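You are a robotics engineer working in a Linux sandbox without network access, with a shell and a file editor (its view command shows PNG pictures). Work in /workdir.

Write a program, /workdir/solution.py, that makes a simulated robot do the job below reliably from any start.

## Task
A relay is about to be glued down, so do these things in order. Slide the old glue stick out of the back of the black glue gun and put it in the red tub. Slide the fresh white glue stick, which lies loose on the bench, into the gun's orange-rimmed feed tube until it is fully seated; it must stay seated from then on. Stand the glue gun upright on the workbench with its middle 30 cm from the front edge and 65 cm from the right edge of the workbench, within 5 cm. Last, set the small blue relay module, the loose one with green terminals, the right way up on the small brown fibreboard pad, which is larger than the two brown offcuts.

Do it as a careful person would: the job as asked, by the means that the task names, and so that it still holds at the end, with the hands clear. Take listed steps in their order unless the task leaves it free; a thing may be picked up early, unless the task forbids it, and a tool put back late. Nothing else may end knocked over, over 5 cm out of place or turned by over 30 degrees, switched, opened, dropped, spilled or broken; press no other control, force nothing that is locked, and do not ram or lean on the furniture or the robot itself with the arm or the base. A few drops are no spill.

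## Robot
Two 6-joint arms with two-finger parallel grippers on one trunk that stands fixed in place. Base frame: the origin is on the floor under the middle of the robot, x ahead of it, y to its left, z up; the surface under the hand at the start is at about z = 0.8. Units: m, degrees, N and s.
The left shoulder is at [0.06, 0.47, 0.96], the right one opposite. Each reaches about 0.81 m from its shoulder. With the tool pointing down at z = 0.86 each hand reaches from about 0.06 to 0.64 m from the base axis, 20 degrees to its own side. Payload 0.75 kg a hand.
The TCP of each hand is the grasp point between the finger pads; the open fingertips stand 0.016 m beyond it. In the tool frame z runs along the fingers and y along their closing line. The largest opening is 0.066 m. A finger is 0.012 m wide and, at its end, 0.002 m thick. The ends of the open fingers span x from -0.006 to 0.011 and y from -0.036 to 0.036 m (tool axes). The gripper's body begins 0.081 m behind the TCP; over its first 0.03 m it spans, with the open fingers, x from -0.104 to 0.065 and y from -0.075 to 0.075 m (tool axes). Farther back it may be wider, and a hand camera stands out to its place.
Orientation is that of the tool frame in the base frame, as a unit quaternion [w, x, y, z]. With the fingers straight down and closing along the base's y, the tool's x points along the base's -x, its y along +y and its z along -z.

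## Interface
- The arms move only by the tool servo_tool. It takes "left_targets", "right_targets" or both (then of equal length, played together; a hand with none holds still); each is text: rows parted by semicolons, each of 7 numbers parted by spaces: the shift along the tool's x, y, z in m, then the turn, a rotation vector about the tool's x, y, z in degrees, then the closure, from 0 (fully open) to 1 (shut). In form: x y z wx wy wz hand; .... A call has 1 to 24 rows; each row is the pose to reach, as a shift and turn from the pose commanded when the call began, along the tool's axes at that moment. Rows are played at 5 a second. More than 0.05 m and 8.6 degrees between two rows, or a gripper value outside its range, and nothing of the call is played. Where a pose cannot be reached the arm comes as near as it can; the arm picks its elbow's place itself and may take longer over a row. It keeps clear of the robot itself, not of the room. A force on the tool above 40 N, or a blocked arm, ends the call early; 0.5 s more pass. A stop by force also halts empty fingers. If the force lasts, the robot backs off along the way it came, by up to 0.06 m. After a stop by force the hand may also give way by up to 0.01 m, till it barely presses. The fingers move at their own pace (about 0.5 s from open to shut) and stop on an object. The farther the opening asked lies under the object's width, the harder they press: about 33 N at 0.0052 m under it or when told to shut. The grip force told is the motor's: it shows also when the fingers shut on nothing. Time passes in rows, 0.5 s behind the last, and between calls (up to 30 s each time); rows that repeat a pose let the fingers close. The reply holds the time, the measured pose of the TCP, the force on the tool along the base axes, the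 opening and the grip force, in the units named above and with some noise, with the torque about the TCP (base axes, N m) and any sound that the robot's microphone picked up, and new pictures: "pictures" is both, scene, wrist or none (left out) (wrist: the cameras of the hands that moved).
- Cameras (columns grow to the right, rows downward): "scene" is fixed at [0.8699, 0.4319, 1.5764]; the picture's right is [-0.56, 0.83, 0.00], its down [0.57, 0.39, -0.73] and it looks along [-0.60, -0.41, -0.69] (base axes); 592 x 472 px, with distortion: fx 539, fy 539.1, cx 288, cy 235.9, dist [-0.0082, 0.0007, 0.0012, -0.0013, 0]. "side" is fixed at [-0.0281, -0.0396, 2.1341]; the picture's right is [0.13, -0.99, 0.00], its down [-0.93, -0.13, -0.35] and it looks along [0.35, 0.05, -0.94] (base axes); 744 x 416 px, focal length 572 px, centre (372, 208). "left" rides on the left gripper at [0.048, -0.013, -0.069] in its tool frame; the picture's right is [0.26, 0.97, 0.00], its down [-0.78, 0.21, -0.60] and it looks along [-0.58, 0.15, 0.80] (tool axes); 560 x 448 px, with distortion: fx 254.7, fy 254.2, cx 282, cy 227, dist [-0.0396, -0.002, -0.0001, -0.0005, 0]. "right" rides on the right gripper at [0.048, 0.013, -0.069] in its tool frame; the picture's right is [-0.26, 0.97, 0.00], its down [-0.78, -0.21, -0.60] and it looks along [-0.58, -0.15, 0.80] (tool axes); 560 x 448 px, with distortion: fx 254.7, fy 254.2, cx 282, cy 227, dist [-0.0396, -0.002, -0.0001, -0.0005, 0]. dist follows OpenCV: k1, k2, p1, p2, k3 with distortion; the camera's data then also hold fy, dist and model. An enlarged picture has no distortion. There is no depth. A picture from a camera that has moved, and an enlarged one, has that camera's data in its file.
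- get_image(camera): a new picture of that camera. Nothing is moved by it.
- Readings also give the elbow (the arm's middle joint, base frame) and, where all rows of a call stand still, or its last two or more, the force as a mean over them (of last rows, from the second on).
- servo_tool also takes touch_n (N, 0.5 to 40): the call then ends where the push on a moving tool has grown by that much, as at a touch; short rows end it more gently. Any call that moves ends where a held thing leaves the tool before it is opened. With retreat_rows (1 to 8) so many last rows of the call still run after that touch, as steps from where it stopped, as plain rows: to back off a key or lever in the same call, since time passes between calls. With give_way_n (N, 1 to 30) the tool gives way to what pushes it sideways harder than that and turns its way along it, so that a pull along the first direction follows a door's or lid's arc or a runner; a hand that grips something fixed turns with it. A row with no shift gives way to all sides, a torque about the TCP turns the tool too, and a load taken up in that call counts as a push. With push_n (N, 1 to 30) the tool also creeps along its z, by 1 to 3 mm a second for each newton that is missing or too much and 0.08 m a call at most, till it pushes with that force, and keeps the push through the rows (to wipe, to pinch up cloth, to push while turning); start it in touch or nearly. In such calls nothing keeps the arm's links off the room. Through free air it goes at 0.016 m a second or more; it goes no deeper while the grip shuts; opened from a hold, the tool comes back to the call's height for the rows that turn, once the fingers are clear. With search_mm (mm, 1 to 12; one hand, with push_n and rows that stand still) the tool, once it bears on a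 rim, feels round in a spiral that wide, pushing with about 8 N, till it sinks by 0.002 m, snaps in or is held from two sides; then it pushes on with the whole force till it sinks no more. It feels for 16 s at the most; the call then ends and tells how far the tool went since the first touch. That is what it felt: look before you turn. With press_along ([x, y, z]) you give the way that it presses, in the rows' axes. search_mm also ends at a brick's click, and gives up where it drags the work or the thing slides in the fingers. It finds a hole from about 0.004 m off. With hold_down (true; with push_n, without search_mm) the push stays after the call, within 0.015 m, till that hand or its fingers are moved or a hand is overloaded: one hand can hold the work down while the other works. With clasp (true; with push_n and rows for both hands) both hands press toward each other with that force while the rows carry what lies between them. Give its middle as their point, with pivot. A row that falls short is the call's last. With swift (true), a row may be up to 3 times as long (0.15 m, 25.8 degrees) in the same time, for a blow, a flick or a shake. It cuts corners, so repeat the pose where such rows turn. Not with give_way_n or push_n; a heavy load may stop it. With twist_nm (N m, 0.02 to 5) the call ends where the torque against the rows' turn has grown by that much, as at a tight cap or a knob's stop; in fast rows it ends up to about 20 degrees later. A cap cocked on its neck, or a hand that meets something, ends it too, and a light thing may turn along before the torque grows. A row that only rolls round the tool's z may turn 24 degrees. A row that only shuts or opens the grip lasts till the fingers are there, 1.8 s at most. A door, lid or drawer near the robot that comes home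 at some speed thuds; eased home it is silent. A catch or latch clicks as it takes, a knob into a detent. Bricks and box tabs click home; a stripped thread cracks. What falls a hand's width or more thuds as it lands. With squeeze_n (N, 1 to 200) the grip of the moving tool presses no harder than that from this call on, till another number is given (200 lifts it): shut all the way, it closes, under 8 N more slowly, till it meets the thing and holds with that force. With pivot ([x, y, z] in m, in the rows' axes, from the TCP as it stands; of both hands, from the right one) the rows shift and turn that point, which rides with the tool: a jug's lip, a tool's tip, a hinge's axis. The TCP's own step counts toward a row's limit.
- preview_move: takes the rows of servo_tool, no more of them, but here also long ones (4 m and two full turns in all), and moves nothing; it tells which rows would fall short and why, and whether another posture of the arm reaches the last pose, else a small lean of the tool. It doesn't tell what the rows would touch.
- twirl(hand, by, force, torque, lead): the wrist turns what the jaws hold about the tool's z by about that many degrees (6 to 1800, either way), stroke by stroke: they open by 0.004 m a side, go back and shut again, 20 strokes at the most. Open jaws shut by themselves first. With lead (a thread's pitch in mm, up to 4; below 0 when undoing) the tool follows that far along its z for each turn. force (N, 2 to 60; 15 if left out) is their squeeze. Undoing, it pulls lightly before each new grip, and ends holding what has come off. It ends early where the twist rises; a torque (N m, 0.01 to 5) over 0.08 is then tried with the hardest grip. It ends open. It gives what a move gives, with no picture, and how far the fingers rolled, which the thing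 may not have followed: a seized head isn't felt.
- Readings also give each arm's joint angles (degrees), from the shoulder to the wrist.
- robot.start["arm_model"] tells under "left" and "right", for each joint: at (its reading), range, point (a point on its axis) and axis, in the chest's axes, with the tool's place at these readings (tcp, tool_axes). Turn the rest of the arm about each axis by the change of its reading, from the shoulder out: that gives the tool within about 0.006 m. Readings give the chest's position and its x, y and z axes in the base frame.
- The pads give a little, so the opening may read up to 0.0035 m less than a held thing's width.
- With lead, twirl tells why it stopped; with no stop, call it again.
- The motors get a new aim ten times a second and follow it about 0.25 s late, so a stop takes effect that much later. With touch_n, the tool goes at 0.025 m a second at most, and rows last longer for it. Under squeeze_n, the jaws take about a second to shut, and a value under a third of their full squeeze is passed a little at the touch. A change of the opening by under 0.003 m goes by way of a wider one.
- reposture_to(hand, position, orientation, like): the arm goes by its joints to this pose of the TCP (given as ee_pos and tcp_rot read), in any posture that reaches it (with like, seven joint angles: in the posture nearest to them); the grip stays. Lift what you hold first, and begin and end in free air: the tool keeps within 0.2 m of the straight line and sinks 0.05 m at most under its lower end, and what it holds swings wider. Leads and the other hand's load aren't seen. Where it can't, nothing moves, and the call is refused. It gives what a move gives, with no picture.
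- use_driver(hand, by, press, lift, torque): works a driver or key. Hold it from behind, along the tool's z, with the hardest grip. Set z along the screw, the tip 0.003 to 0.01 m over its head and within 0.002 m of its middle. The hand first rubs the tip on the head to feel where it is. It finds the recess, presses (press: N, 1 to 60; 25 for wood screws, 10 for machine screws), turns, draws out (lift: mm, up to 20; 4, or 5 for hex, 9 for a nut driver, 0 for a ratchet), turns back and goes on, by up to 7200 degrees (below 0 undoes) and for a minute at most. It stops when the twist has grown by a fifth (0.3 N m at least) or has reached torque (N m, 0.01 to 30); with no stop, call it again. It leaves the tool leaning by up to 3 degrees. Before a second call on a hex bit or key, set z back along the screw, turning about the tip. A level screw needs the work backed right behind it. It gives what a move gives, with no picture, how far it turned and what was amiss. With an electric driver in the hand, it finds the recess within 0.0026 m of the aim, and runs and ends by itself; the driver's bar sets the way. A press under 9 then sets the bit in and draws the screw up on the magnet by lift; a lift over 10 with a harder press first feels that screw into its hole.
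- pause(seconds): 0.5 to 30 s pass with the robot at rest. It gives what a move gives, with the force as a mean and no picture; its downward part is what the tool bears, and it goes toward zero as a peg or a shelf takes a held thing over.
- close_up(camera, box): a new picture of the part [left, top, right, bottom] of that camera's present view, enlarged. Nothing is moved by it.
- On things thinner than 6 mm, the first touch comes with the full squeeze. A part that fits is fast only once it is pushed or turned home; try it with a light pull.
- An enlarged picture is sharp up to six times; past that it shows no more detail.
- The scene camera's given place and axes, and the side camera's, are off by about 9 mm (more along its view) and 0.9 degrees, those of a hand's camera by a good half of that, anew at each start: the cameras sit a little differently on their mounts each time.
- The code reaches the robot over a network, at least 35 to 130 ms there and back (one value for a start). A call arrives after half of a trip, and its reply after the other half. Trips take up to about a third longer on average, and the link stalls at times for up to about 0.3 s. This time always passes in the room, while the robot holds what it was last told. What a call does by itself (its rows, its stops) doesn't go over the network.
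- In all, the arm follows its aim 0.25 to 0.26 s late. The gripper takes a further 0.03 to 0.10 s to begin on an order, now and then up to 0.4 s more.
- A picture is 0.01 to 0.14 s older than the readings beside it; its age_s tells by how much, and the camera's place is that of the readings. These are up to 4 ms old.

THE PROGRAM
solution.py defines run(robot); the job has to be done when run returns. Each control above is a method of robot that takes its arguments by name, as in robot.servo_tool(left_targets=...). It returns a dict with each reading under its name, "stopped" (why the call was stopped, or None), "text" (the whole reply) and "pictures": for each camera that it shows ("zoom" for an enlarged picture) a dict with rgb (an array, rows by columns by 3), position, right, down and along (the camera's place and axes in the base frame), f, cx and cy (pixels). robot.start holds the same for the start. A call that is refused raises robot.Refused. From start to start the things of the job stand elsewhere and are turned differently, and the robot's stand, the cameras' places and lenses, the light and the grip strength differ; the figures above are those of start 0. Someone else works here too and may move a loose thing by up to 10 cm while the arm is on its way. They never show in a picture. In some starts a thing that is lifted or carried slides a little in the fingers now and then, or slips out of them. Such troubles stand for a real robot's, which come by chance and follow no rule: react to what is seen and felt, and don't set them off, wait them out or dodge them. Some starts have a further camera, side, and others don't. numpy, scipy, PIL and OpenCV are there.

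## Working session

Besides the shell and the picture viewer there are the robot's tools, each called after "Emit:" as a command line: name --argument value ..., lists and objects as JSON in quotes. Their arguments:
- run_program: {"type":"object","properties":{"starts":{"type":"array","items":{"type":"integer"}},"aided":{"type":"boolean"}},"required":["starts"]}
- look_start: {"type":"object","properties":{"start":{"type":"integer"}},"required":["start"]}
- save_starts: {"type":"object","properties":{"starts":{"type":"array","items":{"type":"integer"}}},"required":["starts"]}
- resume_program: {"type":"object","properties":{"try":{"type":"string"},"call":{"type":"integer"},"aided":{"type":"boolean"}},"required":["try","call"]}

Start 0 reads:
clock: 0.0
left_ee_pos: [0.304, 0.1828, 1.0967]
left_tcp_rot: [-0.004, 0.001, 1.0, 0.003]
left_wrist_force: [0.6, 0.5, -0.1]
left_ft_torque: [-0.05, -0.03, 0.0]
left_width: 0.0659
left_finger_force: 0.2
left_joint angles: [49.6, 4.3, 0.0, 77.7, 0.0, 98.6, 49.5]
left_elbow: [0.113, 0.4082, 1.255]
right_ee_pos: [0.282, -0.0665, 1.0504]
right_tcp_rot: [-0.003, 0.001, 1.0, -0.005]
right_wrist_force: [0.3, 0.2, 0.4]
right_ft_torque: [-0.07, 0.01, -0.01]
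right_width: 0.0659
right_finger_force: 0.0
right_joint angles: [61.2, 21.4, 0.0, 62.5, 0.0, 96.8, 61.2]
right_elbow: [0.1389, -0.3259, 1.2178]
chest position: [0.0001, -0.0002, 0.9601]
chest axes: [[1.0, -0.0002, 0.0], [0.0002, 1.0, 0.0], [0.0, 0.0, 1.0]]
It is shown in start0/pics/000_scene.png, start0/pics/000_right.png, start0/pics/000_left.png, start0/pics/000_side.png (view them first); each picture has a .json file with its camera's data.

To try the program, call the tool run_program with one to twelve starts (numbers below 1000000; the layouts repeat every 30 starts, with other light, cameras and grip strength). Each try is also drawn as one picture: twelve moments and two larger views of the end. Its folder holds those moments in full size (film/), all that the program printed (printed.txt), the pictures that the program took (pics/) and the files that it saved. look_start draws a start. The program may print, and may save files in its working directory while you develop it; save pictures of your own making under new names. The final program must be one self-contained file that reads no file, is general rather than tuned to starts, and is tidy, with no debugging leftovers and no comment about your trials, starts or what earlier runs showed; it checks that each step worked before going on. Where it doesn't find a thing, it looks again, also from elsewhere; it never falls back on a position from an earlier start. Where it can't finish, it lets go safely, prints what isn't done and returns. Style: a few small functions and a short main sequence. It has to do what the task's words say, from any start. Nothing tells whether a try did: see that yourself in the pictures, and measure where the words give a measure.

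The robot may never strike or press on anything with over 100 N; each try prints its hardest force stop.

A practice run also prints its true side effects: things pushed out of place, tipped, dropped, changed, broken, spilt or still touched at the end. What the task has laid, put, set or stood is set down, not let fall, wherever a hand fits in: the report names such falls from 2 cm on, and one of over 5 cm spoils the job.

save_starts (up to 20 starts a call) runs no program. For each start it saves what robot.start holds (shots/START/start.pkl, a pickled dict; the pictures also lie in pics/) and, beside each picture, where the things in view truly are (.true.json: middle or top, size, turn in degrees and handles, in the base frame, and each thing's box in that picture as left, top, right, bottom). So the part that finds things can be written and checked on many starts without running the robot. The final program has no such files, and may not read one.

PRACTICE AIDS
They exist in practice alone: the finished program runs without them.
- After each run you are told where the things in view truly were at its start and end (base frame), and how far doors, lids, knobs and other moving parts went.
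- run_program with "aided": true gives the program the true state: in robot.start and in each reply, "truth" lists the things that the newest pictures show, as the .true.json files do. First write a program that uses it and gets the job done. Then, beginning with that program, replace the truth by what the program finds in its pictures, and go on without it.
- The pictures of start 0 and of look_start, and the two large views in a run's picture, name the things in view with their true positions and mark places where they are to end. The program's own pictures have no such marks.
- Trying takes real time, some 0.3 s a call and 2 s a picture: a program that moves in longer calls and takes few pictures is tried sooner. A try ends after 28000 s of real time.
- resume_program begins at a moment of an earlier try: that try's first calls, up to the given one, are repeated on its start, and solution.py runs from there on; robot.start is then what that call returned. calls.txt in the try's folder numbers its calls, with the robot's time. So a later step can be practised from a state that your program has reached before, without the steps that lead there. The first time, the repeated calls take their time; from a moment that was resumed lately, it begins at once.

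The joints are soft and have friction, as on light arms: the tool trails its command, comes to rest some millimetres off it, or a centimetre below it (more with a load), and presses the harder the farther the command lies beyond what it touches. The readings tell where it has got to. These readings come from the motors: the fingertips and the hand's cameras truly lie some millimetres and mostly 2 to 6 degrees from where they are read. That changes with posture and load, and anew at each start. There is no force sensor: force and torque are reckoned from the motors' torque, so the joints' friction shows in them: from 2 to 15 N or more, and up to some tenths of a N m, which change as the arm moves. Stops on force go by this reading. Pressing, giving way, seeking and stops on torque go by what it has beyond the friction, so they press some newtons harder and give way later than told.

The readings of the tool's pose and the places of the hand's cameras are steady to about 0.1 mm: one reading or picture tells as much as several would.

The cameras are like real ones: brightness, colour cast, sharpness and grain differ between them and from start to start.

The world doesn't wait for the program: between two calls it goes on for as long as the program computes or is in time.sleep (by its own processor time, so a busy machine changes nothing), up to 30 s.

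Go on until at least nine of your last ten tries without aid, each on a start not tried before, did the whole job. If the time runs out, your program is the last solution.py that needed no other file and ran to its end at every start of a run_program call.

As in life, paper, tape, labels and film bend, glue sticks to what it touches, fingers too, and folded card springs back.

```bash
cd /workdir; ls -laR . | head -60; cat start0/pics/*.json; nproc; free -g; python3 -c "import cv2,scipy,numpy;print(cv2.__version__,scipy.__version__,numpy.__version__)"
```

```text
.:
total 16
drwxr-xr-x  4 agent agent 4096 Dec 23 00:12 .
drwxr-xr-x 22 root  root  4096 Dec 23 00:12 ..
drwxr-xr-x  2 agent agent 4096 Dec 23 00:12 pics
drwxr-xr-x  3 agent agent 4096 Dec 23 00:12 start0

./pics:
total 8
drwxr-xr-x 2 agent agent 4096 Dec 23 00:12 .
drwxr-xr-x 4 agent agent 4096 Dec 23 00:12 ..

./start0:
total 12
drwxr-xr-x 3 agent agent 4096 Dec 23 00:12 .
drwxr-xr-x 4 agent agent 4096 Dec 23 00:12 ..
drwxr-xr-x 2 agent agent 4096 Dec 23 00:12 pics

./start0/pics:
total 1676
drwxr-xr-x 2 agent agent   4096 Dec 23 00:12 .
drwxr-xr-x 3 agent agent   4096 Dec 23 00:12 ..
-rw-r--r-- 1 agent agent    277 Jan  1  1970 000_left.json
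-rw-r--r-- 1 agent agent 374056 Jan  1  1970 000_left.png
-rw-r--r-- 1 agent agent    280 Jan  1  1970 000_right.json
-rw-r--r-- 1 agent agent 349538 Jan  1  1970 000_right.png
-rw-r--r-- 1 agent agent    277 Jan  1  1970 000_scene.json
-rw-r--r-- 1 agent agent 432439 Jan  1  1970 000_scene.png
-rw-r--r-- 1 agent agent    200 Jan  1  1970 000_side.json
-rw-r--r-- 1 agent agent 525162 Jan  1  1970 000_side.png
{"position": [0.2569, 0.1691, 1.166], "right": [-0.2554, 0.9668, 0.0089], "down": [0.7799, 0.2006, 0.5928], "along": [0.5714, 0.1584, -0.8053], "f": 254.7, "cx": 282.0, "cy": 227.0, "fy": 254.2, "dist": [-0.0396, -0.002, -0.0001, -0.0005, 0], "model": "radial", "age_s": 0.118}{"position": [0.2347, -0.0529, 1.1202], "right": [0.2564, 0.9664, -0.0113], "down": [0.7785, -0.1997, 0.595], "along": [0.5728, -0.1613, -0.8037], "f": 254.7, "cx": 282.0, "cy": 227.0, "fy": 254.2, "dist": [-0.0396, -0.002, -0.0001, -0.0005, 0], "model": "radial", "age_s": 0.112}{"position": [0.8699, 0.4319, 1.5764], "right": [-0.5629, 0.8266, 0.0], "down": [0.5682, 0.3869, -0.7262], "along": [-0.6003, -0.4088, -0.6875], "f": 539.0, "cx": 288.0, "cy": 235.9, "fy": 539.1, "dist": [-0.0082, 0.0007, 0.0012, -0.0013, 0], "model": "radial", "age_s": 0.112}{"position": [-0.0281, -0.0396, 2.1341], "right": [0.1349, -0.9909, 0.0], "down": [-0.9282, -0.1264, -0.3499], "along": [0.3467, 0.0472, -0.9368], "f": 571.5, "cx": 372.0, "cy": 208.0, "age_s": 0.116}2
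               total        used        free      shared  buff/cache   available
Mem:               3           0           3           0           0           3
Swap:              0           0           0
4.12.0 1.16.1 2.3.5
```

View /workdir/start0/pics/000_scene.png

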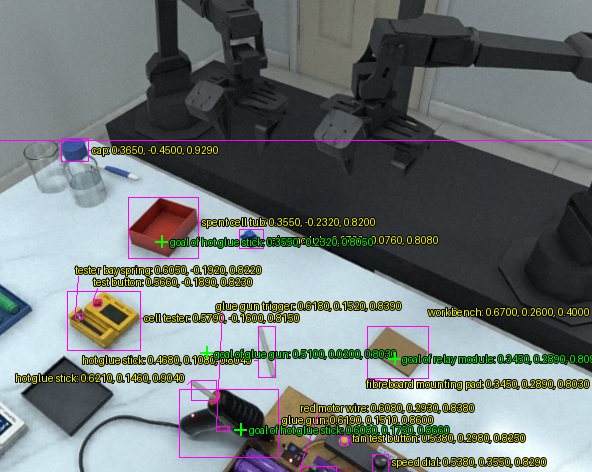

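View /workdir/start0/pics/000_right.png

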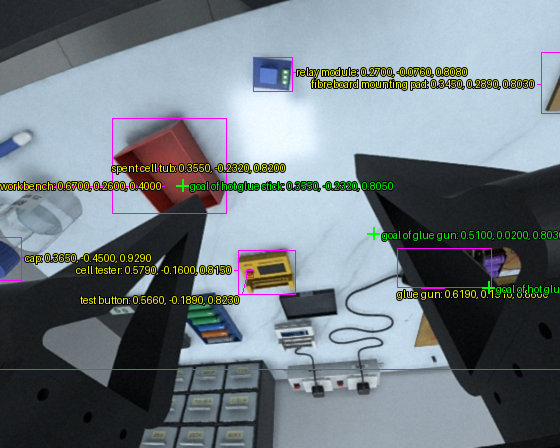

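View /workdir/start0/pics/000_left.png

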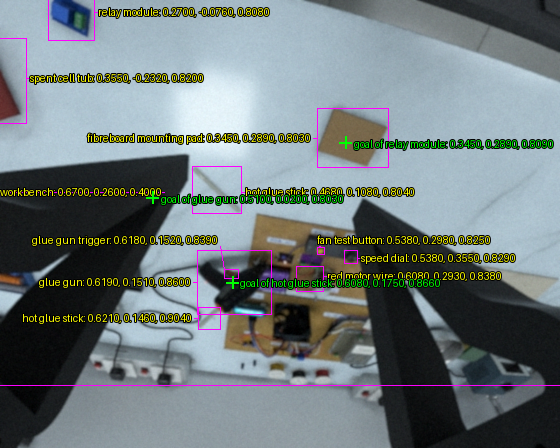

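View /workdir/start0/pics/000_side.png

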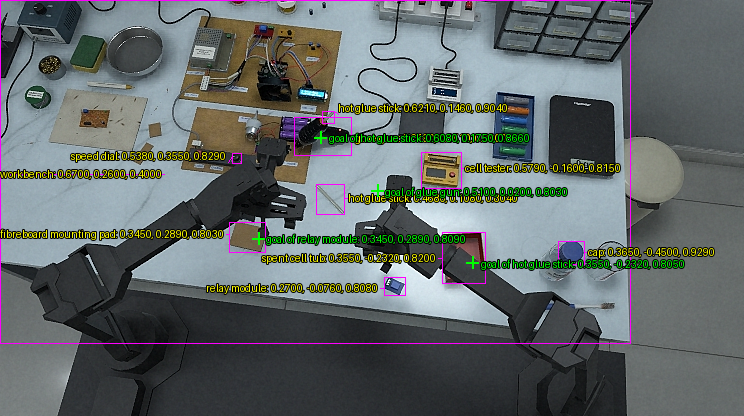

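Emit:
save_starts --starts '[0,1,2,3,4,5,6,7,8,9,10,11,12,13,14,15,16,17,18,19]'

```text
shots/0: start.pkl, pics/000_scene.true.json, pics/000_right.true.json, pics/000_left.true.json, pics/000_side.true.json
shots/1: start.pkl, pics/000_scene.true.json, pics/000_right.true.json, pics/000_left.true.json, pics/000_side.true.json
shots/2: start.pkl, pics/000_scene.true.json, pics/000_right.true.json, pics/000_left.true.json, pics/000_side.true.json
shots/3: start.pkl, pics/000_scene.true.json, pics/000_right.true.json, pics/000_left.true.json, pics/000_side.true.json
shots/4: start.pkl, pics/000_scene.true.json, pics/000_right.true.json, pics/000_left.true.json, pics/000_side.true.json
shots/5: start.pkl, pics/000_scene.true.json, pics/000_right.true.json, pics/000_left.true.json, pics/000_side.true.json
shots/6: start.pkl, pics/000_scene.true.json, pics/000_right.true.json, pics/000_left.true.json, pics/000_side.true.json
shots/7: start.pkl, pics/000_scene.true.json, pics/000_right.true.json, pics/000_left.true.json, pics/000_side.true.json
shots/8: start.pkl, pics/000_scene.true.json, pics/000_right.true.json, pics/000_left.true.json, pics/000_side.true.json
shots/9: start.pkl, pics/000_scene.true.json, pics/000_right.true.json, pics/000_left.true.json, pics/000_side.true.json
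shots/10: start.pkl, pics/000_scene.true.json, pics/000_right.true.json, pics/000_left.true.json, pics/000_side.true.json
shots/11: start.pkl, pics/000_scene.true.json, pics/000_right.true.json, pics/000_left.true.json, pics/000_side.true.json
shots/12: start.pkl, pics/000_scene.true.json, pics/000_right.true.json, pics/000_left.true.json, pics/000_side.true.json
shots/13: start.pkl, pics/000_scene.true.json, pics/000_right.true.json, pics/000_left.true.json, pics/000_side.true.json
shots/14: start.pkl, pics/000_scene.true.json, pics/000_right.true.json, pics/000_left.true.json, pics/000_side.true.json
shots/15: start.pkl, pics/000_scene.true.json, pics/000_right.true.json, pics/000_left.true.json, pics/000_side.true.json
shots/16: start.pkl, pics/000_scene.true.json, pics/000_right.true.json, pics/000_left.true.json, pics/000_side.true.json
shots/17: start.pkl, pics/000_scene.true.json, pics/000_right.true.json, pics/000_left.true.json, pics/000_side.true.json
shots/18: start.pkl, pics/000_scene.true.json, pics/000_right.true.json, pics/000_left.true.json, pics/000_side.true.json
shots/19: start.pkl, pics/000_scene.true.json, pics/000_right.true.json, pics/000_left.true.json, pics/000_side.true.json
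```

```bash
cd /workdir; ls -R shots/0; cat shots/0/pics/*side.true.json
```

```text
shots/0:
pics
start.pkl

shots/0/pics:
000_left.json
000_left.png
000_left.true.json
000_right.json
000_right.png
000_right.true.json
000_scene.json
000_scene.png
000_scene.true.json
000_side.json
000_side.png
000_side.true.json
{"time_s": 0.0, "things": [{"name": "hot glue stick", "centre": [0.621, 0.146, 0.904], "size": [0.1, 0.007, 0.007], "yaw": 113.0, "tilt": 51, "foot_top_z": [0.863, 0.945], "box": [322, 111, 334, 123]}, {"name": "spent cell tub", "centre": [0.355, -0.232, 0.82], "size": [0.11, 0.09, 0.04], "yaw": 10.0, "tilt": 0, "foot_top_z": [0.8, 0.84], "box": [442, 232, 485, 283]}, {"name": "hot glue stick", "centre": [0.468, 0.108, 0.804], "size": [0.1, 0.007, 0.007], "yaw": -130.0, "tilt": 0, "foot_top_z": [0.8, 0.807], "box": [316, 184, 344, 214]}, {"name": "glue gun feed tube", "top": [0.608, 0.175, 0.866], "size": [0.009, 0.009], "yaw": -96.0}, {"name": "glue gun", "centre": [0.619, 0.151, 0.86], "size": [0.146, 0.043, 0.119], "yaw": 113.0, "tilt": 0, "foot_top_z": [0.8, 0.919], "handles": [[0.632, 0.12, 0.842]], "box": [294, 117, 351, 155]}, {"name": "workbench", "centre": [0.67, 0.26, 0.4], "size": [1.78, 0.92, 0.8], "yaw": -90.0, "tilt": 0, "foot_top_z": [0.0, 0.8], "box": [0, 0, 630, 343]}, {"name": "relay module", "centre": [0.27, -0.076, 0.808], "size": [0.03, 0.042, 0.017], "yaw": 162.0, "tilt": 0, "foot_top_z": [0.8, 0.817], "box": [384, 277, 405, 295]}, {"name": "fibreboard mounting pad", "centre": [0.345, 0.289, 0.803], "size": [0.08, 0.06, 0.006], "yaw": -96.0, "tilt": 0, "foot_top_z": [0.8, 0.806], "box": [229, 222, 265, 252]}, {"name": "fan test button", "centre": [0.538, 0.298, 0.825], "handles": [[0.538, 0.298, 0.828]], "moves": "slides", "axis": [0.0, 0.0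, -1.0], "now": -0.0, "shut_open": [0.0, 0.002]}, {"name": "test button", "centre": [0.566, -0.189, 0.823], "handles": [[0.566, -0.189, 0.826]], "moves": "slides", "axis": [0.0, 0.0, -1.0], "now": -0.0, "shut_open": [0.0, 0.002]}, {"name": "cell tester", "centre": [0.579, -0.16, 0.815], "size": [0.09, 0.081, 0.03], "yaw": -90.0, "tilt": 0, "foot_top_z": [0.8, 0.83], "box": [421, 152, 461, 188]}, {"name": "speed dial", "centre": [0.538, 0.355, 0.829], "handles": [[0.538, 0.355, 0.83]], "moves": "turns", "axis": [0.0, 0.0, -1.0], "pivot": [0.538, 0.355, 0.821], "now": 0.0, "shut_open": [0.0, 240.0], "box": [232, 153, 241, 163]}, {"name": "glue gun trigger", "centre": [0.618, 0.152, 0.839], "handles": [[0.62, 0.148, 0.832]], "moves": "turns", "axis": [-0.92, -0.4, 0.0], "pivot": [0.612, 0.167, 0.846], "now": -0.0, "shut_open": [0.0, 16.0]}, {"name": "cap", "centre": [0.365, -0.45, 0.929], "size": [0.047, 0.047, 0.026], "yaw": -90.0, "tilt": 0, "foot_top_z": [0.916, 0.942], "box": [558, 241, 584, 264]}, {"name": "tester bay spring", "centre": [0.605, -0.192, 0.822], "moves": "slides", "axis": [0.0, -1.0, 0.0], "now": -0.0016, "shut_open": [-0.002, 0.001]}, {"name": "red motor wire", "centre": [0.608, 0.293, 0.838], "corners": [[0.599, 0.32, 0.83], [0.597, 0.319, 0.834], [0.592, 0.277, 0.816], [0.617, 0.276, 0.835]], "top_z": 0.853}]}
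```

Emit:
save_starts --starts '[20,21,22,23,24,25,26,27,28,29]'

```text
shots/20: start.pkl, pics/000_scene.true.json, pics/000_right.true.json, pics/000_left.true.json, pics/000_side.true.json
shots/21: start.pkl, pics/000_scene.true.json, pics/000_right.true.json, pics/000_left.true.json, pics/000_side.true.json
shots/22: start.pkl, pics/000_scene.true.json, pics/000_right.true.json, pics/000_left.true.json, pics/000_side.true.json
shots/23: start.pkl, pics/000_scene.true.json, pics/000_right.true.json, pics/000_left.true.json, pics/000_side.true.json
shots/24: start.pkl, pics/000_scene.true.json, pics/000_right.true.json, pics/000_left.true.json, pics/000_side.true.json
shots/25: start.pkl, pics/000_scene.true.json, pics/000_right.true.json, pics/000_left.true.json, pics/000_side.true.json
shots/26: start.pkl, pics/000_scene.true.json, pics/000_right.true.json, pics/000_left.true.json, pics/000_side.true.json
shots/27: start.pkl, pics/000_scene.true.json, pics/000_right.true.json, pics/000_left.true.json, pics/000_side.true.json
shots/28: start.pkl, pics/000_scene.true.json, pics/000_right.true.json, pics/000_left.true.json, pics/000_side.true.json
shots/29: start.pkl, pics/000_scene.true.json, pics/000_right.true.json, pics/000_left.true.json, pics/000_side.true.json
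```

```bash
cd /workdir; cat > show.py <<'E'
import json,glob,pickle,sys
for s in range(30):
    th={}
    cams=[]
    for f in sorted(glob.glob(f'shots/{s}/pics/*.true.json')):
        cams.append(f.split('_')[-1].split('.')[0])
        for t in json.load(open(f))['things']:
            k=t['name']
            if k=='hot glue stick': k+= 'old' if t['tilt']>10 else 'new'
            th[k]=t
    d=pickle.load(open(f'shots/{s}/start.pkl','rb'))
    print(s,cams,d['left_ee_pos'],d['right_ee_pos'])
    for k in ['workbench','glue gun','hot glue stickold','glue gun feed tube','hot glue sticknew','spent cell tub','relay module','fibreboard mounting pad']:
        t=th.get(k)
        if t: print('    ',k,t.get('centre',t.get('top')),t['size'],t.get('yaw'),t.get('tilt'))
        else: print('    ',k,None)
    print('   other',[k for k in th if k not in ['workbench','glue gun','hot glue stickold','glue gun feed tube','hot glue sticknew','spent cell tub','relay module','fibreboard mounting pad']]) if s<2 else 0
E
python3 show.py; python3 -c "
import pickle
d=pickle.load(open('shots/0/start.pkl','rb'))
for k,v in d.items():
    if k!='pictures': print(k,':',v)
print({k:{a:(b if a!='rgb' else b.shape) for a,b in v.items()} for k,v in d['pictures'].items()})
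"
```

```text
0 ['left', 'right', 'scene', 'side'] [0.304, 0.1828, 1.0967] [0.282, -0.0665, 1.0504]
     workbench [0.67, 0.26, 0.4] [1.78, 0.92, 0.8] -90.0 0
     glue gun [0.619, 0.151, 0.86] [0.146, 0.043, 0.119] 113.0 0
     hot glue stickold [0.621, 0.146, 0.904] [0.1, 0.007, 0.007] 113.0 51
     glue gun feed tube [0.608, 0.175, 0.866] [0.009, 0.009] -96.0 None
     hot glue sticknew [0.468, 0.108, 0.804] [0.1, 0.007, 0.007] -130.0 0
     spent cell tub [0.355, -0.232, 0.82] [0.11, 0.09, 0.04] 10.0 0
     relay module [0.27, -0.076, 0.808] [0.03, 0.042, 0.017] 162.0 0
     fibreboard mounting pad [0.345, 0.289, 0.803] [0.08, 0.06, 0.006] -96.0 0
   other ['fan test button', 'test button', 'cell tester', 'speed dial', 'glue gun trigger', 'cap', 'tester bay spring', 'red motor wire']
1 ['left', 'right', 'scene', 'side'] [0.2712, 0.1036, 1.1031] [0.3223, -0.1466, 1.0513]
     workbench [0.72, 0.21, 0.4] [1.78, 0.92, 0.8] -90.0 0
     glue gun [0.669, 0.101, 0.86] [0.146, 0.043, 0.119] 113.0 0
     hot glue stickold [0.671, 0.096, 0.904] [0.1, 0.007, 0.007] 113.0 51
     glue gun feed tube [0.658, 0.125, 0.866] [0.009, 0.009] -96.0 None
     hot glue sticknew [0.365, 0.061, 0.804] [0.1, 0.007, 0.007] -22.0 0
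     spent cell tub [0.465, -0.225, 0.82] [0.11, 0.09, 0.04] 106.0 0
     relay module [0.358, -0.141, 0.808] [0.03, 0.042, 0.017] 164.0 0
     fibreboard mounting pad [0.444, 0.214, 0.803] [0.08, 0.06, 0.006] 158.0 0
   other ['cap', 'test button', 'cell tester', 'bottle of rinse water', 'tester bay spring', 'fan test button']
2 ['left', 'right', 'scene', 'side'] [0.3299, 0.13, 1.051] [0.3169, -0.1581, 1.0944]
     workbench [0.67, 0.16, 0.4] [1.78, 0.92, 0.8] -90.0 0
     glue gun [0.619, 0.051, 0.86] [0.146, 0.043, 0.119] 113.0 0
     hot glue stickold [0.621, 0.046, 0.904] [0.1, 0.007, 0.007] 113.0 51
     glue gun feed tube [0.608, 0.075, 0.866] [0.009, 0.009] -96.0 None
     hot glue sticknew [0.309, -0.018, 0.804] [0.1, 0.007, 0.007] 147.0 0
     spent cell tub [0.312, -0.344, 0.82] [0.11, 0.09, 0.04] -142.0 0
     relay module [0.303, -0.147, 0.808] [0.03, 0.042, 0.017] -106.0 0
     fibreboard mounting pad [0.421, 0.189, 0.803] [0.08, 0.06, 0.006] 91.0 0
3 ['left', 'right', 'scene', 'side'] [0.3217, 0.1491, 1.0514] [0.2778, -0.0835, 1.1003]
     workbench [0.67, 0.21, 0.4] [1.78, 0.92, 0.8] -90.0 0
     glue gun [0.619, 0.101, 0.86] [0.146, 0.043, 0.119] 113.0 0
     hot glue stickold [0.621, 0.096, 0.904] [0.1, 0.007, 0.007] 113.0 51
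     glue gun feed tube [0.608, 0.125, 0.866] [0.009, 0.009] -96.0 None
     hot glue sticknew [0.524, 0.048, 0.804] [0.1, 0.007, 0.007] -124.0 0
     spent cell tub [0.451, -0.254, 0.82] [0.11, 0.09, 0.04] -70.0 0
     relay module [0.283, -0.063, 0.808] [0.03, 0.042, 0.017] -156.0 0
     fibreboard mounting pad [0.368, 0.272, 0.803] [0.08, 0.06, 0.006] 52.0 0
4 ['left', 'right', 'scene', 'side'] [0.3249, 0.1407, 1.051] [0.3376, -0.1071, 1.0509]
     workbench [0.67, 0.21, 0.4] [1.78, 0.92, 0.8] -90.0 0
     glue gun [0.619, 0.101, 0.86] [0.146, 0.043, 0.119] 113.0 0
     hot glue stickold [0.621, 0.096, 0.904] [0.1, 0.007, 0.007] 113.0 51
     glue gun feed tube [0.608, 0.125, 0.866] [0.009, 0.009] -96.0 None
     hot glue sticknew [0.46, 0.026, 0.804] [0.1, 0.007, 0.007] -44.0 0
     spent cell tub [0.361, -0.151, 0.82] [0.11, 0.09, 0.04] -176.0 0
     relay module [0.297, 0.076, 0.808] [0.03, 0.042, 0.017] 143.0 0
     fibreboard mounting pad [0.416, 0.149, 0.803] [0.08, 0.06, 0.006] -150.0 0
5 ['left', 'right', 'scene', 'side'] [0.3561, 0.2761, 1.0826] [0.2841, -0.0584, 1.0499]
     workbench [0.67, 0.26, 0.4] [1.78, 0.92, 0.8] -90.0 0
     glue gun [0.619, 0.151, 0.86] [0.146, 0.043, 0.119] 113.0 0
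     hot glue stickold [0.621, 0.146, 0.904] [0.1, 0.007, 0.007] 113.0 51
     glue gun feed tube [0.608, 0.175, 0.866] [0.009, 0.009] -96.0 None
     hot glue sticknew [0.417, -0.008, 0.804] [0.1, 0.007, 0.007] 135.0 0
     spent cell tub [0.404, -0.166, 0.82] [0.11, 0.09, 0.04] 87.0 0
     relay module [0.354, 0.102, 0.808] [0.03, 0.042, 0.017] -73.0 0
     fibreboard mounting pad [0.376, 0.266, 0.803] [0.08, 0.06, 0.006] 55.0 0
6 ['left', 'right', 'scene', 'side'] [0.3847, 0.2397, 1.0513] [0.2816, -0.0689, 1.0508]
     workbench [0.72, 0.26, 0.4] [1.78, 0.92, 0.8] -90.0 0
     glue gun [0.669, 0.151, 0.86] [0.146, 0.043, 0.119] 113.0 0
     hot glue stickold [0.671, 0.146, 0.904] [0.1, 0.007, 0.007] 113.0 51
     glue gun feed tube [0.658, 0.175, 0.866] [0.009, 0.009] -96.0 None
     hot glue sticknew [0.436, 0.082, 0.804] [0.1, 0.007, 0.007] 44.0 0
     spent cell tub [0.507, -0.155, 0.82] [0.11, 0.09, 0.04] -177.0 0
     relay module [0.367, -0.093, 0.808] [0.03, 0.042, 0.017] -79.0 0
     fibreboard mounting pad [0.382, 0.231, 0.803] [0.08, 0.06, 0.006] -8.0 0
7 ['left', 'right', 'scene', 'side'] [0.2784, 0.0825, 1.0504] [0.3277, -0.1349, 1.0511]
     workbench [0.67, 0.16, 0.4] [1.78, 0.92, 0.8] -90.0 0
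     glue gun [0.619, 0.051, 0.86] [0.146, 0.043, 0.119] 113.0 0
     hot glue stickold [0.621, 0.046, 0.904] [0.1, 0.007, 0.007] 113.0 51
     glue gun feed tube [0.608, 0.075, 0.866] [0.009, 0.009] -96.0 None
     hot glue sticknew [0.421, -0.054, 0.804] [0.1, 0.007, 0.007] -50.0 0
     spent cell tub [0.444, -0.344, 0.82] [0.11, 0.09, 0.04] -45.0 0
     relay module [0.254, -0.017, 0.808] [0.03, 0.042, 0.017] 116.0 0
     fibreboard mounting pad [0.308, 0.22, 0.803] [0.08, 0.06, 0.006] -116.0 0
8 ['left', 'right', 'scene', 'side'] [0.2627, 0.1233, 1.1079] [0.2677, -0.1118, 1.0966]
     workbench [0.67, 0.16, 0.4] [1.78, 0.92, 0.8] -90.0 0
     glue gun [0.619, 0.051, 0.86] [0.146, 0.043, 0.119] 113.0 0
     hot glue stickold [0.621, 0.046, 0.904] [0.1, 0.007, 0.007] 113.0 51
     glue gun feed tube [0.608, 0.075, 0.866] [0.009, 0.009] -96.0 None
     hot glue sticknew [0.464, -0.044, 0.804] [0.1, 0.007, 0.007] 113.0 0
     spent cell tub [0.314, -0.297, 0.82] [0.11, 0.09, 0.04] -92.0 0
     relay module [0.366, 0.039, 0.808] [0.03, 0.042, 0.017] -67.0 0
     fibreboard mounting pad [0.424, 0.189, 0.803] [0.08, 0.06, 0.006] -90.0 0
9 ['left', 'right', 'scene', 'side'] [0.308, 0.1751, 1.081] [0.3314, -0.1263, 1.0512]
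     workbench [0.72, 0.21, 0.4] [1.78, 0.92, 0.8] -90.0 0
     glue gun [0.669, 0.101, 0.86] [0.146, 0.043, 0.119] 113.0 0
     hot glue stickold [0.671, 0.096, 0.904] [0.1, 0.007, 0.007] 113.0 51
     glue gun feed tube [0.658, 0.125, 0.866] [0.009, 0.009] -96.0 None
     hot glue sticknew [0.393, 0.071, 0.804] [0.1, 0.007, 0.007] 179.0 0
     spent cell tub [0.469, -0.211, 0.82] [0.11, 0.09, 0.04] 104.0 0
     relay module [0.314, -0.061, 0.808] [0.03, 0.042, 0.017] 65.0 0
     fibreboard mounting pad [0.409, 0.143, 0.803] [0.08, 0.06, 0.006] -111.0 0
10 ['left', 'right', 'scene', 'side'] [0.2603, 0.1289, 1.1058] [0.3268, -0.1364, 1.0517]
     workbench [0.72, 0.21, 0.4] [1.78, 0.92, 0.8] -90.0 0
     glue gun [0.669, 0.101, 0.86] [0.146, 0.043, 0.119] 113.0 0
     hot glue stickold [0.671, 0.096, 0.904] [0.1, 0.007, 0.007] 113.0 51
     glue gun feed tube [0.658, 0.125, 0.866] [0.009, 0.009] -96.0 None
     hot glue sticknew [0.462, -0.021, 0.804] [0.1, 0.007, 0.007] -97.0 0
     spent cell tub [0.491, -0.232, 0.82] [0.11, 0.09, 0.04] 136.0 0
     relay module [0.328, 0.042, 0.808] [0.03, 0.042, 0.017] -12.0 0
     fibreboard mounting pad [0.404, 0.218, 0.803] [0.08, 0.06, 0.006] 151.0 0
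11 ['left', 'right', 'scene', 'side'] [0.3223, 0.1473, 1.0509] [0.3042, -0.1816, 1.1104]
     workbench [0.67, 0.16, 0.4] [1.78, 0.92, 0.8] -90.0 0
     glue gun [0.619, 0.051, 0.86] [0.146, 0.043, 0.119] 113.0 0
     hot glue stickold [0.621, 0.046, 0.904] [0.1, 0.007, 0.007] 113.0 51
     glue gun feed tube [0.608, 0.075, 0.866] [0.009, 0.009] -96.0 None
     hot glue sticknew [0.428, -0.122, 0.804] [0.1, 0.007, 0.007] -22.0 0
     spent cell tub [0.297, -0.237, 0.82] [0.11, 0.09, 0.04] -66.0 0
     relay module [0.348, -0.02, 0.808] [0.03, 0.042, 0.017] -178.0 0
     fibreboard mounting pad [0.417, 0.108, 0.803] [0.08, 0.06, 0.006] -112.0 0
12 ['left', 'right', 'scene', 'side'] [0.3186, 0.1545, 1.0515] [0.2766, -0.0872, 1.0967]
     workbench [0.67, 0.21, 0.4] [1.78, 0.92, 0.8] -90.0 0
     glue gun [0.619, 0.101, 0.86] [0.146, 0.043, 0.119] 113.0 0
     hot glue stickold [0.621, 0.096, 0.904] [0.1, 0.007, 0.007] 113.0 51
     glue gun feed tube [0.608, 0.125, 0.866] [0.009, 0.009] -96.0 None
     hot glue sticknew [0.318, 0.0, 0.804] [0.1, 0.007, 0.007] 173.0 0
     spent cell tub [0.369, -0.212, 0.82] [0.11, 0.09, 0.04] 32.0 0
     relay module [0.312, 0.068, 0.808] [0.03, 0.042, 0.017] 43.0 0
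     fibreboard mounting pad [0.352, 0.266, 0.803] [0.08, 0.06, 0.006] 30.0 0
13 ['left', 'right', 'scene', 'side'] [0.3118, 0.1678, 1.0939] [0.2794, -0.0766, 1.0509]
     workbench [0.67, 0.21, 0.4] [1.78, 0.92, 0.8] -90.0 0
     glue gun [0.619, 0.101, 0.86] [0.146, 0.043, 0.119] 113.0 0
     hot glue stickold [0.621, 0.096, 0.904] [0.1, 0.007, 0.007] 113.0 51
     glue gun feed tube [0.608, 0.125, 0.866] [0.009, 0.009] -96.0 None
     hot glue sticknew [0.323, -0.025, 0.804] [0.1, 0.007, 0.007] -80.0 0
     spent cell tub [0.432, -0.221, 0.82] [0.11, 0.09, 0.04] 27.0 0
     relay module [0.374, -0.082, 0.808] [0.03, 0.042, 0.017] -11.0 0
     fibreboard mounting pad [0.424, 0.239, 0.803] [0.08, 0.06, 0.006] 13.0 0
14 ['left', 'right', 'scene', 'side'] [0.2887, 0.2063, 1.1248] [0.2769, -0.0857, 1.0506]
     workbench [0.72, 0.26, 0.4] [1.78, 0.92, 0.8] -90.0 0
     glue gun [0.669, 0.151, 0.86] [0.146, 0.043, 0.119] 113.0 0
     hot glue stickold [0.671, 0.146, 0.904] [0.1, 0.007, 0.007] 113.0 51
     glue gun feed tube [0.658, 0.175, 0.866] [0.009, 0.009] -96.0 None
     hot glue sticknew [0.38, 0.045, 0.804] [0.1, 0.007, 0.007] 174.0 0
     spent cell tub [0.45, -0.174, 0.82] [0.11, 0.09, 0.04] 71.0 0
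     relay module [0.286, 0.028, 0.808] [0.03, 0.042, 0.017] 72.0 0
     fibreboard mounting pad [0.358, 0.312, 0.803] [0.08, 0.06, 0.006] -113.0 0
15 ['left', 'right', 'scene', 'side'] [0.3117, 0.1684, 1.0512] [0.2793, -0.0772, 1.0509]
     workbench [0.67, 0.21, 0.4] [1.78, 0.92, 0.8] -90.0 0
     glue gun [0.619, 0.101, 0.86] [0.146, 0.043, 0.119] 113.0 0
     hot glue stickold [0.621, 0.096, 0.904] [0.1, 0.007, 0.007] 113.0 51
     glue gun feed tube [0.608, 0.125, 0.866] [0.009, 0.009] -96.0 None
     hot glue sticknew [0.33, 0.007, 0.804] [0.1, 0.007, 0.007] 84.0 0
     spent cell tub [0.413, -0.206, 0.82] [0.11, 0.09, 0.04] 25.0 0
     relay module [0.276, 0.026, 0.808] [0.03, 0.042, 0.017] 29.0 0
     fibreboard mounting pad [0.351, 0.182, 0.803] [0.08, 0.06, 0.006] 32.0 0
16 ['left', 'right', 'scene', 'side'] [0.3589, 0.2148, 1.0517] [0.2866, -0.0428, 1.0502]
     workbench [0.67, 0.26, 0.4] [1.78, 0.92, 0.8] -90.0 0
     glue gun [0.619, 0.151, 0.86] [0.146, 0.043, 0.119] 113.0 0
     hot glue stickold [0.621, 0.146, 0.904] [0.1, 0.007, 0.007] 113.0 51
     glue gun feed tube [0.608, 0.175, 0.866] [0.009, 0.009] -96.0 None
     hot glue sticknew [0.46, 0.02, 0.804] [0.1, 0.007, 0.007] -81.0 0
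     spent cell tub [0.402, -0.215, 0.82] [0.11, 0.09, 0.04] 121.0 0
     relay module [0.383, 0.102, 0.808] [0.03, 0.042, 0.017] -23.0 0
     fibreboard mounting pad [0.421, 0.285, 0.803] [0.08, 0.06, 0.006] -97.0 0
17 ['left', 'right', 'scene', 'side'] [0.2606, 0.1287, 1.1059] [0.3166, -0.1588, 1.0515]
     workbench [0.67, 0.16, 0.4] [1.78, 0.92, 0.8] -90.0 0
     glue gun [0.619, 0.051, 0.86] [0.146, 0.043, 0.119] 113.0 0
     hot glue stickold [0.621, 0.046, 0.904] [0.1, 0.007, 0.007] 113.0 51
     glue gun feed tube [0.608, 0.075, 0.866] [0.009, 0.009] -96.0 None
     hot glue sticknew [0.426, 0.017, 0.804] [0.1, 0.007, 0.007] -88.0 0
     spent cell tub [0.38, -0.307, 0.82] [0.11, 0.09, 0.04] -98.0 0
     relay module [0.424, -0.145, 0.808] [0.03, 0.042, 0.017] -129.0 0
     fibreboard mounting pad [0.442, 0.214, 0.803] [0.08, 0.06, 0.006] -91.0 0
18 ['left', 'right', 'scene', 'side'] [0.3199, 0.1533, 1.0514] [0.2683, -0.1112, 1.0842]
     workbench [0.72, 0.21, 0.4] [1.78, 0.92, 0.8] -90.0 0
     glue gun [0.669, 0.101, 0.86] [0.146, 0.043, 0.119] 113.0 0
     hot glue stickold [0.671, 0.096, 0.904] [0.1, 0.007, 0.007] 113.0 51
     glue gun feed tube [0.658, 0.125, 0.866] [0.009, 0.009] -96.0 None
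     hot glue sticknew [0.44, -0.042, 0.804] [0.1, 0.007, 0.007] 76.0 0
     spent cell tub [0.34, -0.211, 0.82] [0.11, 0.09, 0.04] 95.0 0
     relay module [0.374, 0.012, 0.808] [0.03, 0.042, 0.017] -74.0 0
     fibreboard mounting pad [0.415, 0.168, 0.803] [0.08, 0.06, 0.006] 19.0 0
19 ['left', 'right', 'scene', 'side'] [0.326, 0.1379, 1.0516] [0.2636, -0.1225, 1.0717]
     workbench [0.67, 0.21, 0.4] [1.78, 0.92, 0.8] -90.0 0
     glue gun [0.619, 0.101, 0.86] [0.146, 0.043, 0.119] 113.0 0
     hot glue stickold [0.621, 0.096, 0.904] [0.1, 0.007, 0.007] 113.0 51
     glue gun feed tube [0.608, 0.125, 0.866] [0.009, 0.009] -96.0 None
     hot glue sticknew [0.33, 0.016, 0.804] [0.1, 0.007, 0.007] -19.0 0
     spent cell tub [0.442, -0.2, 0.82] [0.11, 0.09, 0.04] -134.0 0
     relay module [0.333, -0.104, 0.808] [0.03, 0.042, 0.017] 26.0 0
     fibreboard mounting pad [0.367, 0.218, 0.803] [0.08, 0.06, 0.006] -45.0 0
20 ['left', 'right', 'scene', 'side'] [0.3169, 0.728, 1.0372] [0.2725, -0.0991, 1.088]
     workbench [0.67, 0.21, 0.4] [1.78, 0.92, 0.8] -90.0 0
     glue gun [0.619, 0.101, 0.86] [0.146, 0.043, 0.119] 113.0 0
     hot glue stickold [0.621, 0.096, 0.904] [0.1, 0.007, 0.007] 113.0 51
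     glue gun feed tube [0.608, 0.125, 0.866] [0.009, 0.009] -96.0 None
     hot glue sticknew [0.516, 0.002, 0.804] [0.1, 0.007, 0.007] -88.0 0
     spent cell tub [0.426, -0.331, 0.82] [0.11, 0.09, 0.04] -69.0 0
     relay module [0.245, -0.038, 0.808] [0.03, 0.042, 0.017] 45.0 0
     fibreboard mounting pad [0.346, 0.22, 0.803] [0.08, 0.06, 0.006] 56.0 0
21 ['left', 'right', 'scene', 'side'] [0.2995, 0.1901, 1.0967] [0.2833, -0.0605, 1.0508]
     workbench [0.72, 0.21, 0.4] [1.78, 0.92, 0.8] -90.0 0
     glue gun [0.669, 0.101, 0.86] [0.146, 0.043, 0.119] 113.0 0
     hot glue stickold [0.671, 0.096, 0.904] [0.1, 0.007, 0.007] 113.0 51
     glue gun feed tube [0.658, 0.125, 0.866] [0.009, 0.009] -96.0 None
     hot glue sticknew [0.562, 0.033, 0.804] [0.1, 0.007, 0.007] -147.0 0
     spent cell tub [0.36, -0.158, 0.82] [0.11, 0.09, 0.04] -31.0 0
     relay module [0.33, 0.05, 0.808] [0.03, 0.042, 0.017] 28.0 0
     fibreboard mounting pad [0.465, 0.194, 0.803] [0.08, 0.06, 0.006] -22.0 0
22 ['left', 'right', 'scene', 'side'] [0.315, 0.163, 1.1045] [0.2703, -0.1047, 1.0741]
     workbench [0.67, 0.21, 0.4] [1.78, 0.92, 0.8] -90.0 0
     glue gun [0.619, 0.101, 0.86] [0.146, 0.043, 0.119] 113.0 0
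     hot glue stickold [0.621, 0.096, 0.904] [0.1, 0.007, 0.007] 113.0 51
     glue gun feed tube [0.608, 0.125, 0.866] [0.009, 0.009] -96.0 None
     hot glue sticknew [0.426, -0.094, 0.804] [0.1, 0.007, 0.007] 76.0 0
     spent cell tub [0.438, -0.278, 0.82] [0.11, 0.09, 0.04] -85.0 0
     relay module [0.305, -0.133, 0.808] [0.03, 0.042, 0.017] 155.0 0
     fibreboard mounting pad [0.391, 0.204, 0.803] [0.08, 0.06, 0.006] -101.0 0
23 ['left', 'right', 'scene', 'side'] [0.3102, 0.1704, 1.0517] [0.2854, -0.0513, 1.0498]
     workbench [0.72, 0.26, 0.4] [1.78, 0.92, 0.8] -90.0 0
     glue gun [0.669, 0.151, 0.86] [0.146, 0.043, 0.119] 113.0 0
     hot glue stickold [0.671, 0.146, 0.904] [0.1, 0.007, 0.007] 113.0 51
     glue gun feed tube [0.658, 0.175, 0.866] [0.009, 0.009] -96.0 None
     hot glue sticknew [0.331, 0.088, 0.804] [0.1, 0.007, 0.007] -62.0 0
     spent cell tub [0.496, -0.228, 0.82] [0.11, 0.09, 0.04] -159.0 0
     relay module [0.343, -0.009, 0.808] [0.03, 0.042, 0.017] 42.0 0
     fibreboard mounting pad [0.453, 0.242, 0.803] [0.08, 0.06, 0.006] 43.0 0
24 ['left', 'right', 'scene', 'side'] [0.3029, 0.7433, 1.0911] [0.2823, -0.0646, 1.0499]
     workbench [0.67, 0.26, 0.4] [1.78, 0.92, 0.8] -90.0 0
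     glue gun [0.619, 0.151, 0.86] [0.146, 0.043, 0.119] 113.0 0
     hot glue stickold [0.621, 0.146, 0.904] [0.1, 0.007, 0.007] 113.0 51
     glue gun feed tube [0.608, 0.175, 0.866] [0.009, 0.009] -96.0 None
     hot glue sticknew [0.428, -0.005, 0.804] [0.1, 0.007, 0.007] 1.0 0
     spent cell tub [0.416, -0.23, 0.82] [0.11, 0.09, 0.04] 56.0 0
     relay module [0.337, -0.117, 0.808] [0.03, 0.042, 0.017] -148.0 0
     fibreboard mounting pad [0.386, 0.232, 0.803] [0.08, 0.06, 0.006] -79.0 0
25 ['left', 'right', 'scene', 'side'] [0.3215, 0.1478, 1.0521] [0.3306, -0.1264, 1.0507]
     workbench [0.67, 0.21, 0.4] [1.78, 0.92, 0.8] -90.0 0
     glue gun [0.619, 0.101, 0.86] [0.146, 0.043, 0.119] 113.0 0
     hot glue stickold [0.621, 0.096, 0.904] [0.1, 0.007, 0.007] 113.0 51
     glue gun feed tube [0.608, 0.125, 0.866] [0.009, 0.009] -96.0 None
     hot glue sticknew [0.414, -0.029, 0.804] [0.1, 0.007, 0.007] -166.0 0
     spent cell tub [0.37, -0.244, 0.82] [0.11, 0.09, 0.04] -167.0 0
     relay module [0.343, 0.085, 0.808] [0.03, 0.042, 0.017] 9.0 0
     fibreboard mounting pad [0.418, 0.268, 0.803] [0.08, 0.06, 0.006] -121.0 0
26 ['left', 'right', 'scene', 'side'] [0.3254, 0.1406, 1.051] [0.2816, -0.0677, 1.0504]
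     workbench [0.67, 0.21, 0.4] [1.78, 0.92, 0.8] -90.0 0
     glue gun [0.619, 0.101, 0.86] [0.146, 0.043, 0.119] 113.0 0
     hot glue stickold [0.621, 0.096, 0.904] [0.1, 0.007, 0.007] 113.0 51
     glue gun feed tube [0.608, 0.125, 0.866] [0.009, 0.009] -96.0 None
     hot glue sticknew [0.508, 0.015, 0.804] [0.1, 0.007, 0.007] 135.0 0
     spent cell tub [0.278, -0.162, 0.82] [0.11, 0.09, 0.04] 40.0 0
     relay module [0.337, -0.035, 0.808] [0.03, 0.042, 0.017] 160.0 0
     fibreboard mounting pad [0.416, 0.222, 0.803] [0.08, 0.06, 0.006] 91.0 0
27 ['left', 'right', 'scene', 'side'] [0.2769, 0.0863, 1.0508] [0.3151, -0.1609, 1.0753]
     workbench [0.67, 0.16, 0.4] [1.78, 0.92, 0.8] -90.0 0
     glue gun [0.619, 0.051, 0.86] [0.146, 0.043, 0.119] 113.0 0
     hot glue stickold [0.621, 0.046, 0.904] [0.1, 0.007, 0.007] 113.0 51
     glue gun feed tube [0.608, 0.075, 0.866] [0.009, 0.009] -96.0 None
     hot glue sticknew [0.373, -0.121, 0.804] [0.1, 0.007, 0.007] 89.0 0
     spent cell tub [0.36, -0.257, 0.82] [0.11, 0.09, 0.04] 0.0 0
     relay module [0.284, -0.153, 0.808] [0.03, 0.042, 0.017] -95.0 0
     fibreboard mounting pad [0.362, 0.041, 0.803] [0.08, 0.06, 0.006] -78.0 0
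28 ['left', 'right', 'scene', 'side'] [0.2815, 0.2162, 1.1538] [0.2793, -0.0785, 1.0775]
     workbench [0.67, 0.26, 0.4] [1.78, 0.92, 0.8] -90.0 0
     glue gun [0.619, 0.151, 0.86] [0.146, 0.043, 0.119] 113.0 0
     hot glue stickold [0.621, 0.146, 0.904] [0.1, 0.007, 0.007] 113.0 51
     glue gun feed tube [0.608, 0.175, 0.866] [0.009, 0.009] -96.0 None
     hot glue sticknew [0.485, 0.079, 0.804] [0.1, 0.007, 0.007] -168.0 0
     spent cell tub [0.368, -0.117, 0.82] [0.11, 0.09, 0.04] -42.0 0
     relay module [0.29, 0.044, 0.808] [0.03, 0.042, 0.017] 115.0 0
     fibreboard mounting pad [0.39, 0.312, 0.803] [0.08, 0.06, 0.006] 0.0 0
29 ['left', 'right', 'scene', 'side'] [0.316, 0.7308, 1.0993] [0.2643, -0.1194, 1.0956]
     workbench [0.67, 0.21, 0.4] [1.78, 0.92, 0.8] -90.0 0
     glue gun [0.619, 0.101, 0.86] [0.146, 0.043, 0.119] 113.0 0
     hot glue stickold [0.621, 0.096, 0.904] [0.1, 0.007, 0.007] 113.0 51
     glue gun feed tube [0.608, 0.125, 0.866] [0.009, 0.009] -96.0 None
     hot glue sticknew [0.413, -0.096, 0.804] [0.1, 0.007, 0.007] 83.0 0
     spent cell tub [0.278, -0.198, 0.82] [0.11, 0.09, 0.04] -75.0 0
     relay module [0.255, 0.036, 0.808] [0.03, 0.042, 0.017] 101.0 0
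     fibreboard mounting pad [0.282, 0.129, 0.803] [0.08, 0.06, 0.006] -97.0 0
stopped : None
text : clock: 0.0
left_ee_pos: [0.304, 0.1828, 1.0967]
left_tcp_rot: [-0.004, 0.001, 1.0, 0.003]
left_wrist_force: [0.6, 0.5, -0.1]
left_ft_torque: [-0.05, -0.03, 0.0]
left_width: 0.0659
left_finger_force: 0.2
left_joint angles: [49.6, 4.3, 0.0, 77.7, 0.0, 98.6, 49.5]
left_elbow: [0.113, 0.4082, 1.255]
right_ee_pos: [0.282, -0.0665, 1.0504]
right_tcp_rot: [-0.003, 0.001, 1.0, -0.005]
right_wrist_force: [0.3, 0.2, 0.4]
right_ft_torque: [-0.07, 0.01, -0.01]
right_width: 0.0659
right_finger_force: 0.0
right_joint angles: [61.2, 21.4, 0.0, 62.5, 0.0, 96.8, 61.2]
right_elbow: [0.1389, -0.3259, 1.2178]
chest position: [0.0001, -0.0002, 0.9601]
chest axes: [[1.0, -0.0002, 0.0], [0.0002, 1.0, 0.0], [0.0, 0.0, 1.0]]
clock : 0.0
left_ee_pos : [0.304, 0.1828, 1.0967]
left_tcp_rot : [-0.004, 0.001, 1.0, 0.003]
left_wrist_force : [0.6, 0.5, -0.1]
left_ft_torque : [-0.05, -0.03, 0.0]
left_width : 0.0659
left_finger_force : 0.2
left_joint angles : [49.6, 4.3, 0.0, 77.7, 0.0, 98.6, 49.5]
left_elbow : [0.113, 0.4082, 1.255]
right_ee_pos : [0.282, -0.0665, 1.0504]
right_tcp_rot : [-0.003, 0.001, 1.0, -0.005]
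right_wrist_force : [0.3, 0.2, 0.4]
right_ft_torque : [-0.07, 0.01, -0.01]
right_width : 0.0659
right_finger_force : 0.0
right_joint angles : [61.2, 21.4, 0.0, 62.5, 0.0, 96.8, 61.2]
right_elbow : [0.1389, -0.3259, 1.2178]
chest position : [0.0001, -0.0002, 0.9601]
chest axes : [[1.0, -0.0002, 0.0], [0.0002, 1.0, 0.0], [0.0, 0.0, 1.0]]
arm_model : {'left': {'at': [49.65, 4.29, 0.0, 77.69, 0.04, 98.61, 49.55], 'range': [[-175.0, 175.0], [-104.0, 70.0], [0.0, 0.0], [2.0, 178.0], [-175.0, 175.0], [-105.0, 126.0], [-175.0, 175.0]], 'point': [[0.06, 0.47, -0.048], [0.06, 0.47, 0.0], [0.06, 0.47, 0.0], [0.113, 0.4076, 0.2947], [0.2412, 0.2567, 0.3226], [0.3053, 0.1813, 0.3366], [0.3046, 0.182, 0.2318]], 'axis': [[0.0, 0.0, -1.0], [0.7621, 0.6475, 0.0], [0.0, 0.0, 0.0], [0.7621, 0.6475, 0.0], [-0.6412, 0.7546, -0.1396], [0.7621, 0.6474, -0.0007], [0.0072, -0.0074, 0.9999]], 'slides': [False, False, False, False, False, False, False], 'tcp': [0.304, 0.1827, 0.1368], 'tool_axes': [[-1.0, 0.001, 0.0064], [0.0011, 1.0, 0.0074], [-0.0064, 0.0074, -1.0]]}, 'right': {'at': [61.18, 21.35, 0.0, 62.47, -0.02, 96.84, 61.18], 'range': [[-175.0, 175.0], [-104.0, 70.0], [0.0, 0.0], [2.0, 178.0], [-175.0, 175.0], [-105.0, 126.0], [-175.0, 175.0]], 'point': [[0.06, -0.47, -0.0481], [0.06, -0.47, 0.0], [0.06, -0.47, 0.0], [0.1394, -0.3257, 0.2577], [0.2352, -0.1515, 0.2793], [0.2832, -0.0644, 0.29], [0.2826, -0.0655, 0.1853]], 'axis': [[0.0, 0.0, 1.0], [-0.8761, 0.482, 0.0], [0.0, 0.0, 0.0], [-0.8761, 0.482, 0.0], [0.4792, 0.8711, 0.1076], [-0.8761, 0.4821, -0.0003], [-0.0053, -0.0103, -0.9999]], 'slides': [False, False, False, False, False, False, False], 'tcp': [0.2822, -0.0664, 0.0903], 'tool_axes': [[-1.0, 0.0009, 0.0045], [0.0009, 0.9999, -0.0103], [-0.0045, -0.0103, -0.9999]]}}
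{'scene': {'position': array([0.8699, 0.4319, 1.5764]), 'right': array([-0.5629,  0.8266,  0.    ]), 'down': array([ 0.5682,  0.3869, -0.7262]), 'along': array([-0.6003, -0.4088, -0.6875]), 'f': 539.0, 'cx': 288.0, 'cy': 235.9, 'fy': 539.1, 'dist': array([-0.0082,  0.0007,  0.0012, -0.0013,  0.    ]), 'model': 'radial', 'age_s': 0.112, 'rgb': (472, 592, 3)}, 'right': {'position': array([ 0.2347, -0.0529,  1.1202]), 'right': array([ 0.2564,  0.9664, -0.0113]), 'down': array([ 0.7785, -0.1997,  0.595 ]), 'along': array([ 0.5728, -0.1613, -0.8037]), 'f': 254.7, 'cx': 282.0, 'cy': 227.0, 'fy': 254.2, 'dist': array([-0.0396, -0.002 , -0.0001, -0.0005,  0.    ]), 'model': 'radial', 'age_s': 0.112, 'rgb': (448, 560, 3)}, 'left': {'position': array([0.2569, 0.1691, 1.166 ]), 'right': array([-0.2554,  0.9668,  0.0089]), 'down': array([0.7799, 0.2006, 0.5928]), 'along': array([ 0.5714,  0.1584, -0.8053]), 'f': 254.7, 'cx': 282.0, 'cy': 227.0, 'fy': 254.2, 'dist': array([-0.0396, -0.002 , -0.0001, -0.0005,  0.    ]), 'model': 'radial', 'age_s': 0.118, 'rgb': (448, 560, 3)}, 'side': {'position': array([-0.0281, -0.0396,  2.1341]), 'right': array([ 0.1349, -0.9909,  0.    ]), 'down': array([-0.9282, -0.1264, -0.3499]), 'along': array([ 0.3467,  0.0472, -0.9368]), 'f': 571.5, 'cx': 372.0, 'cy': 208.0, 'age_s': 0.116, 'rgb': (416, 744, 3)}}
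```

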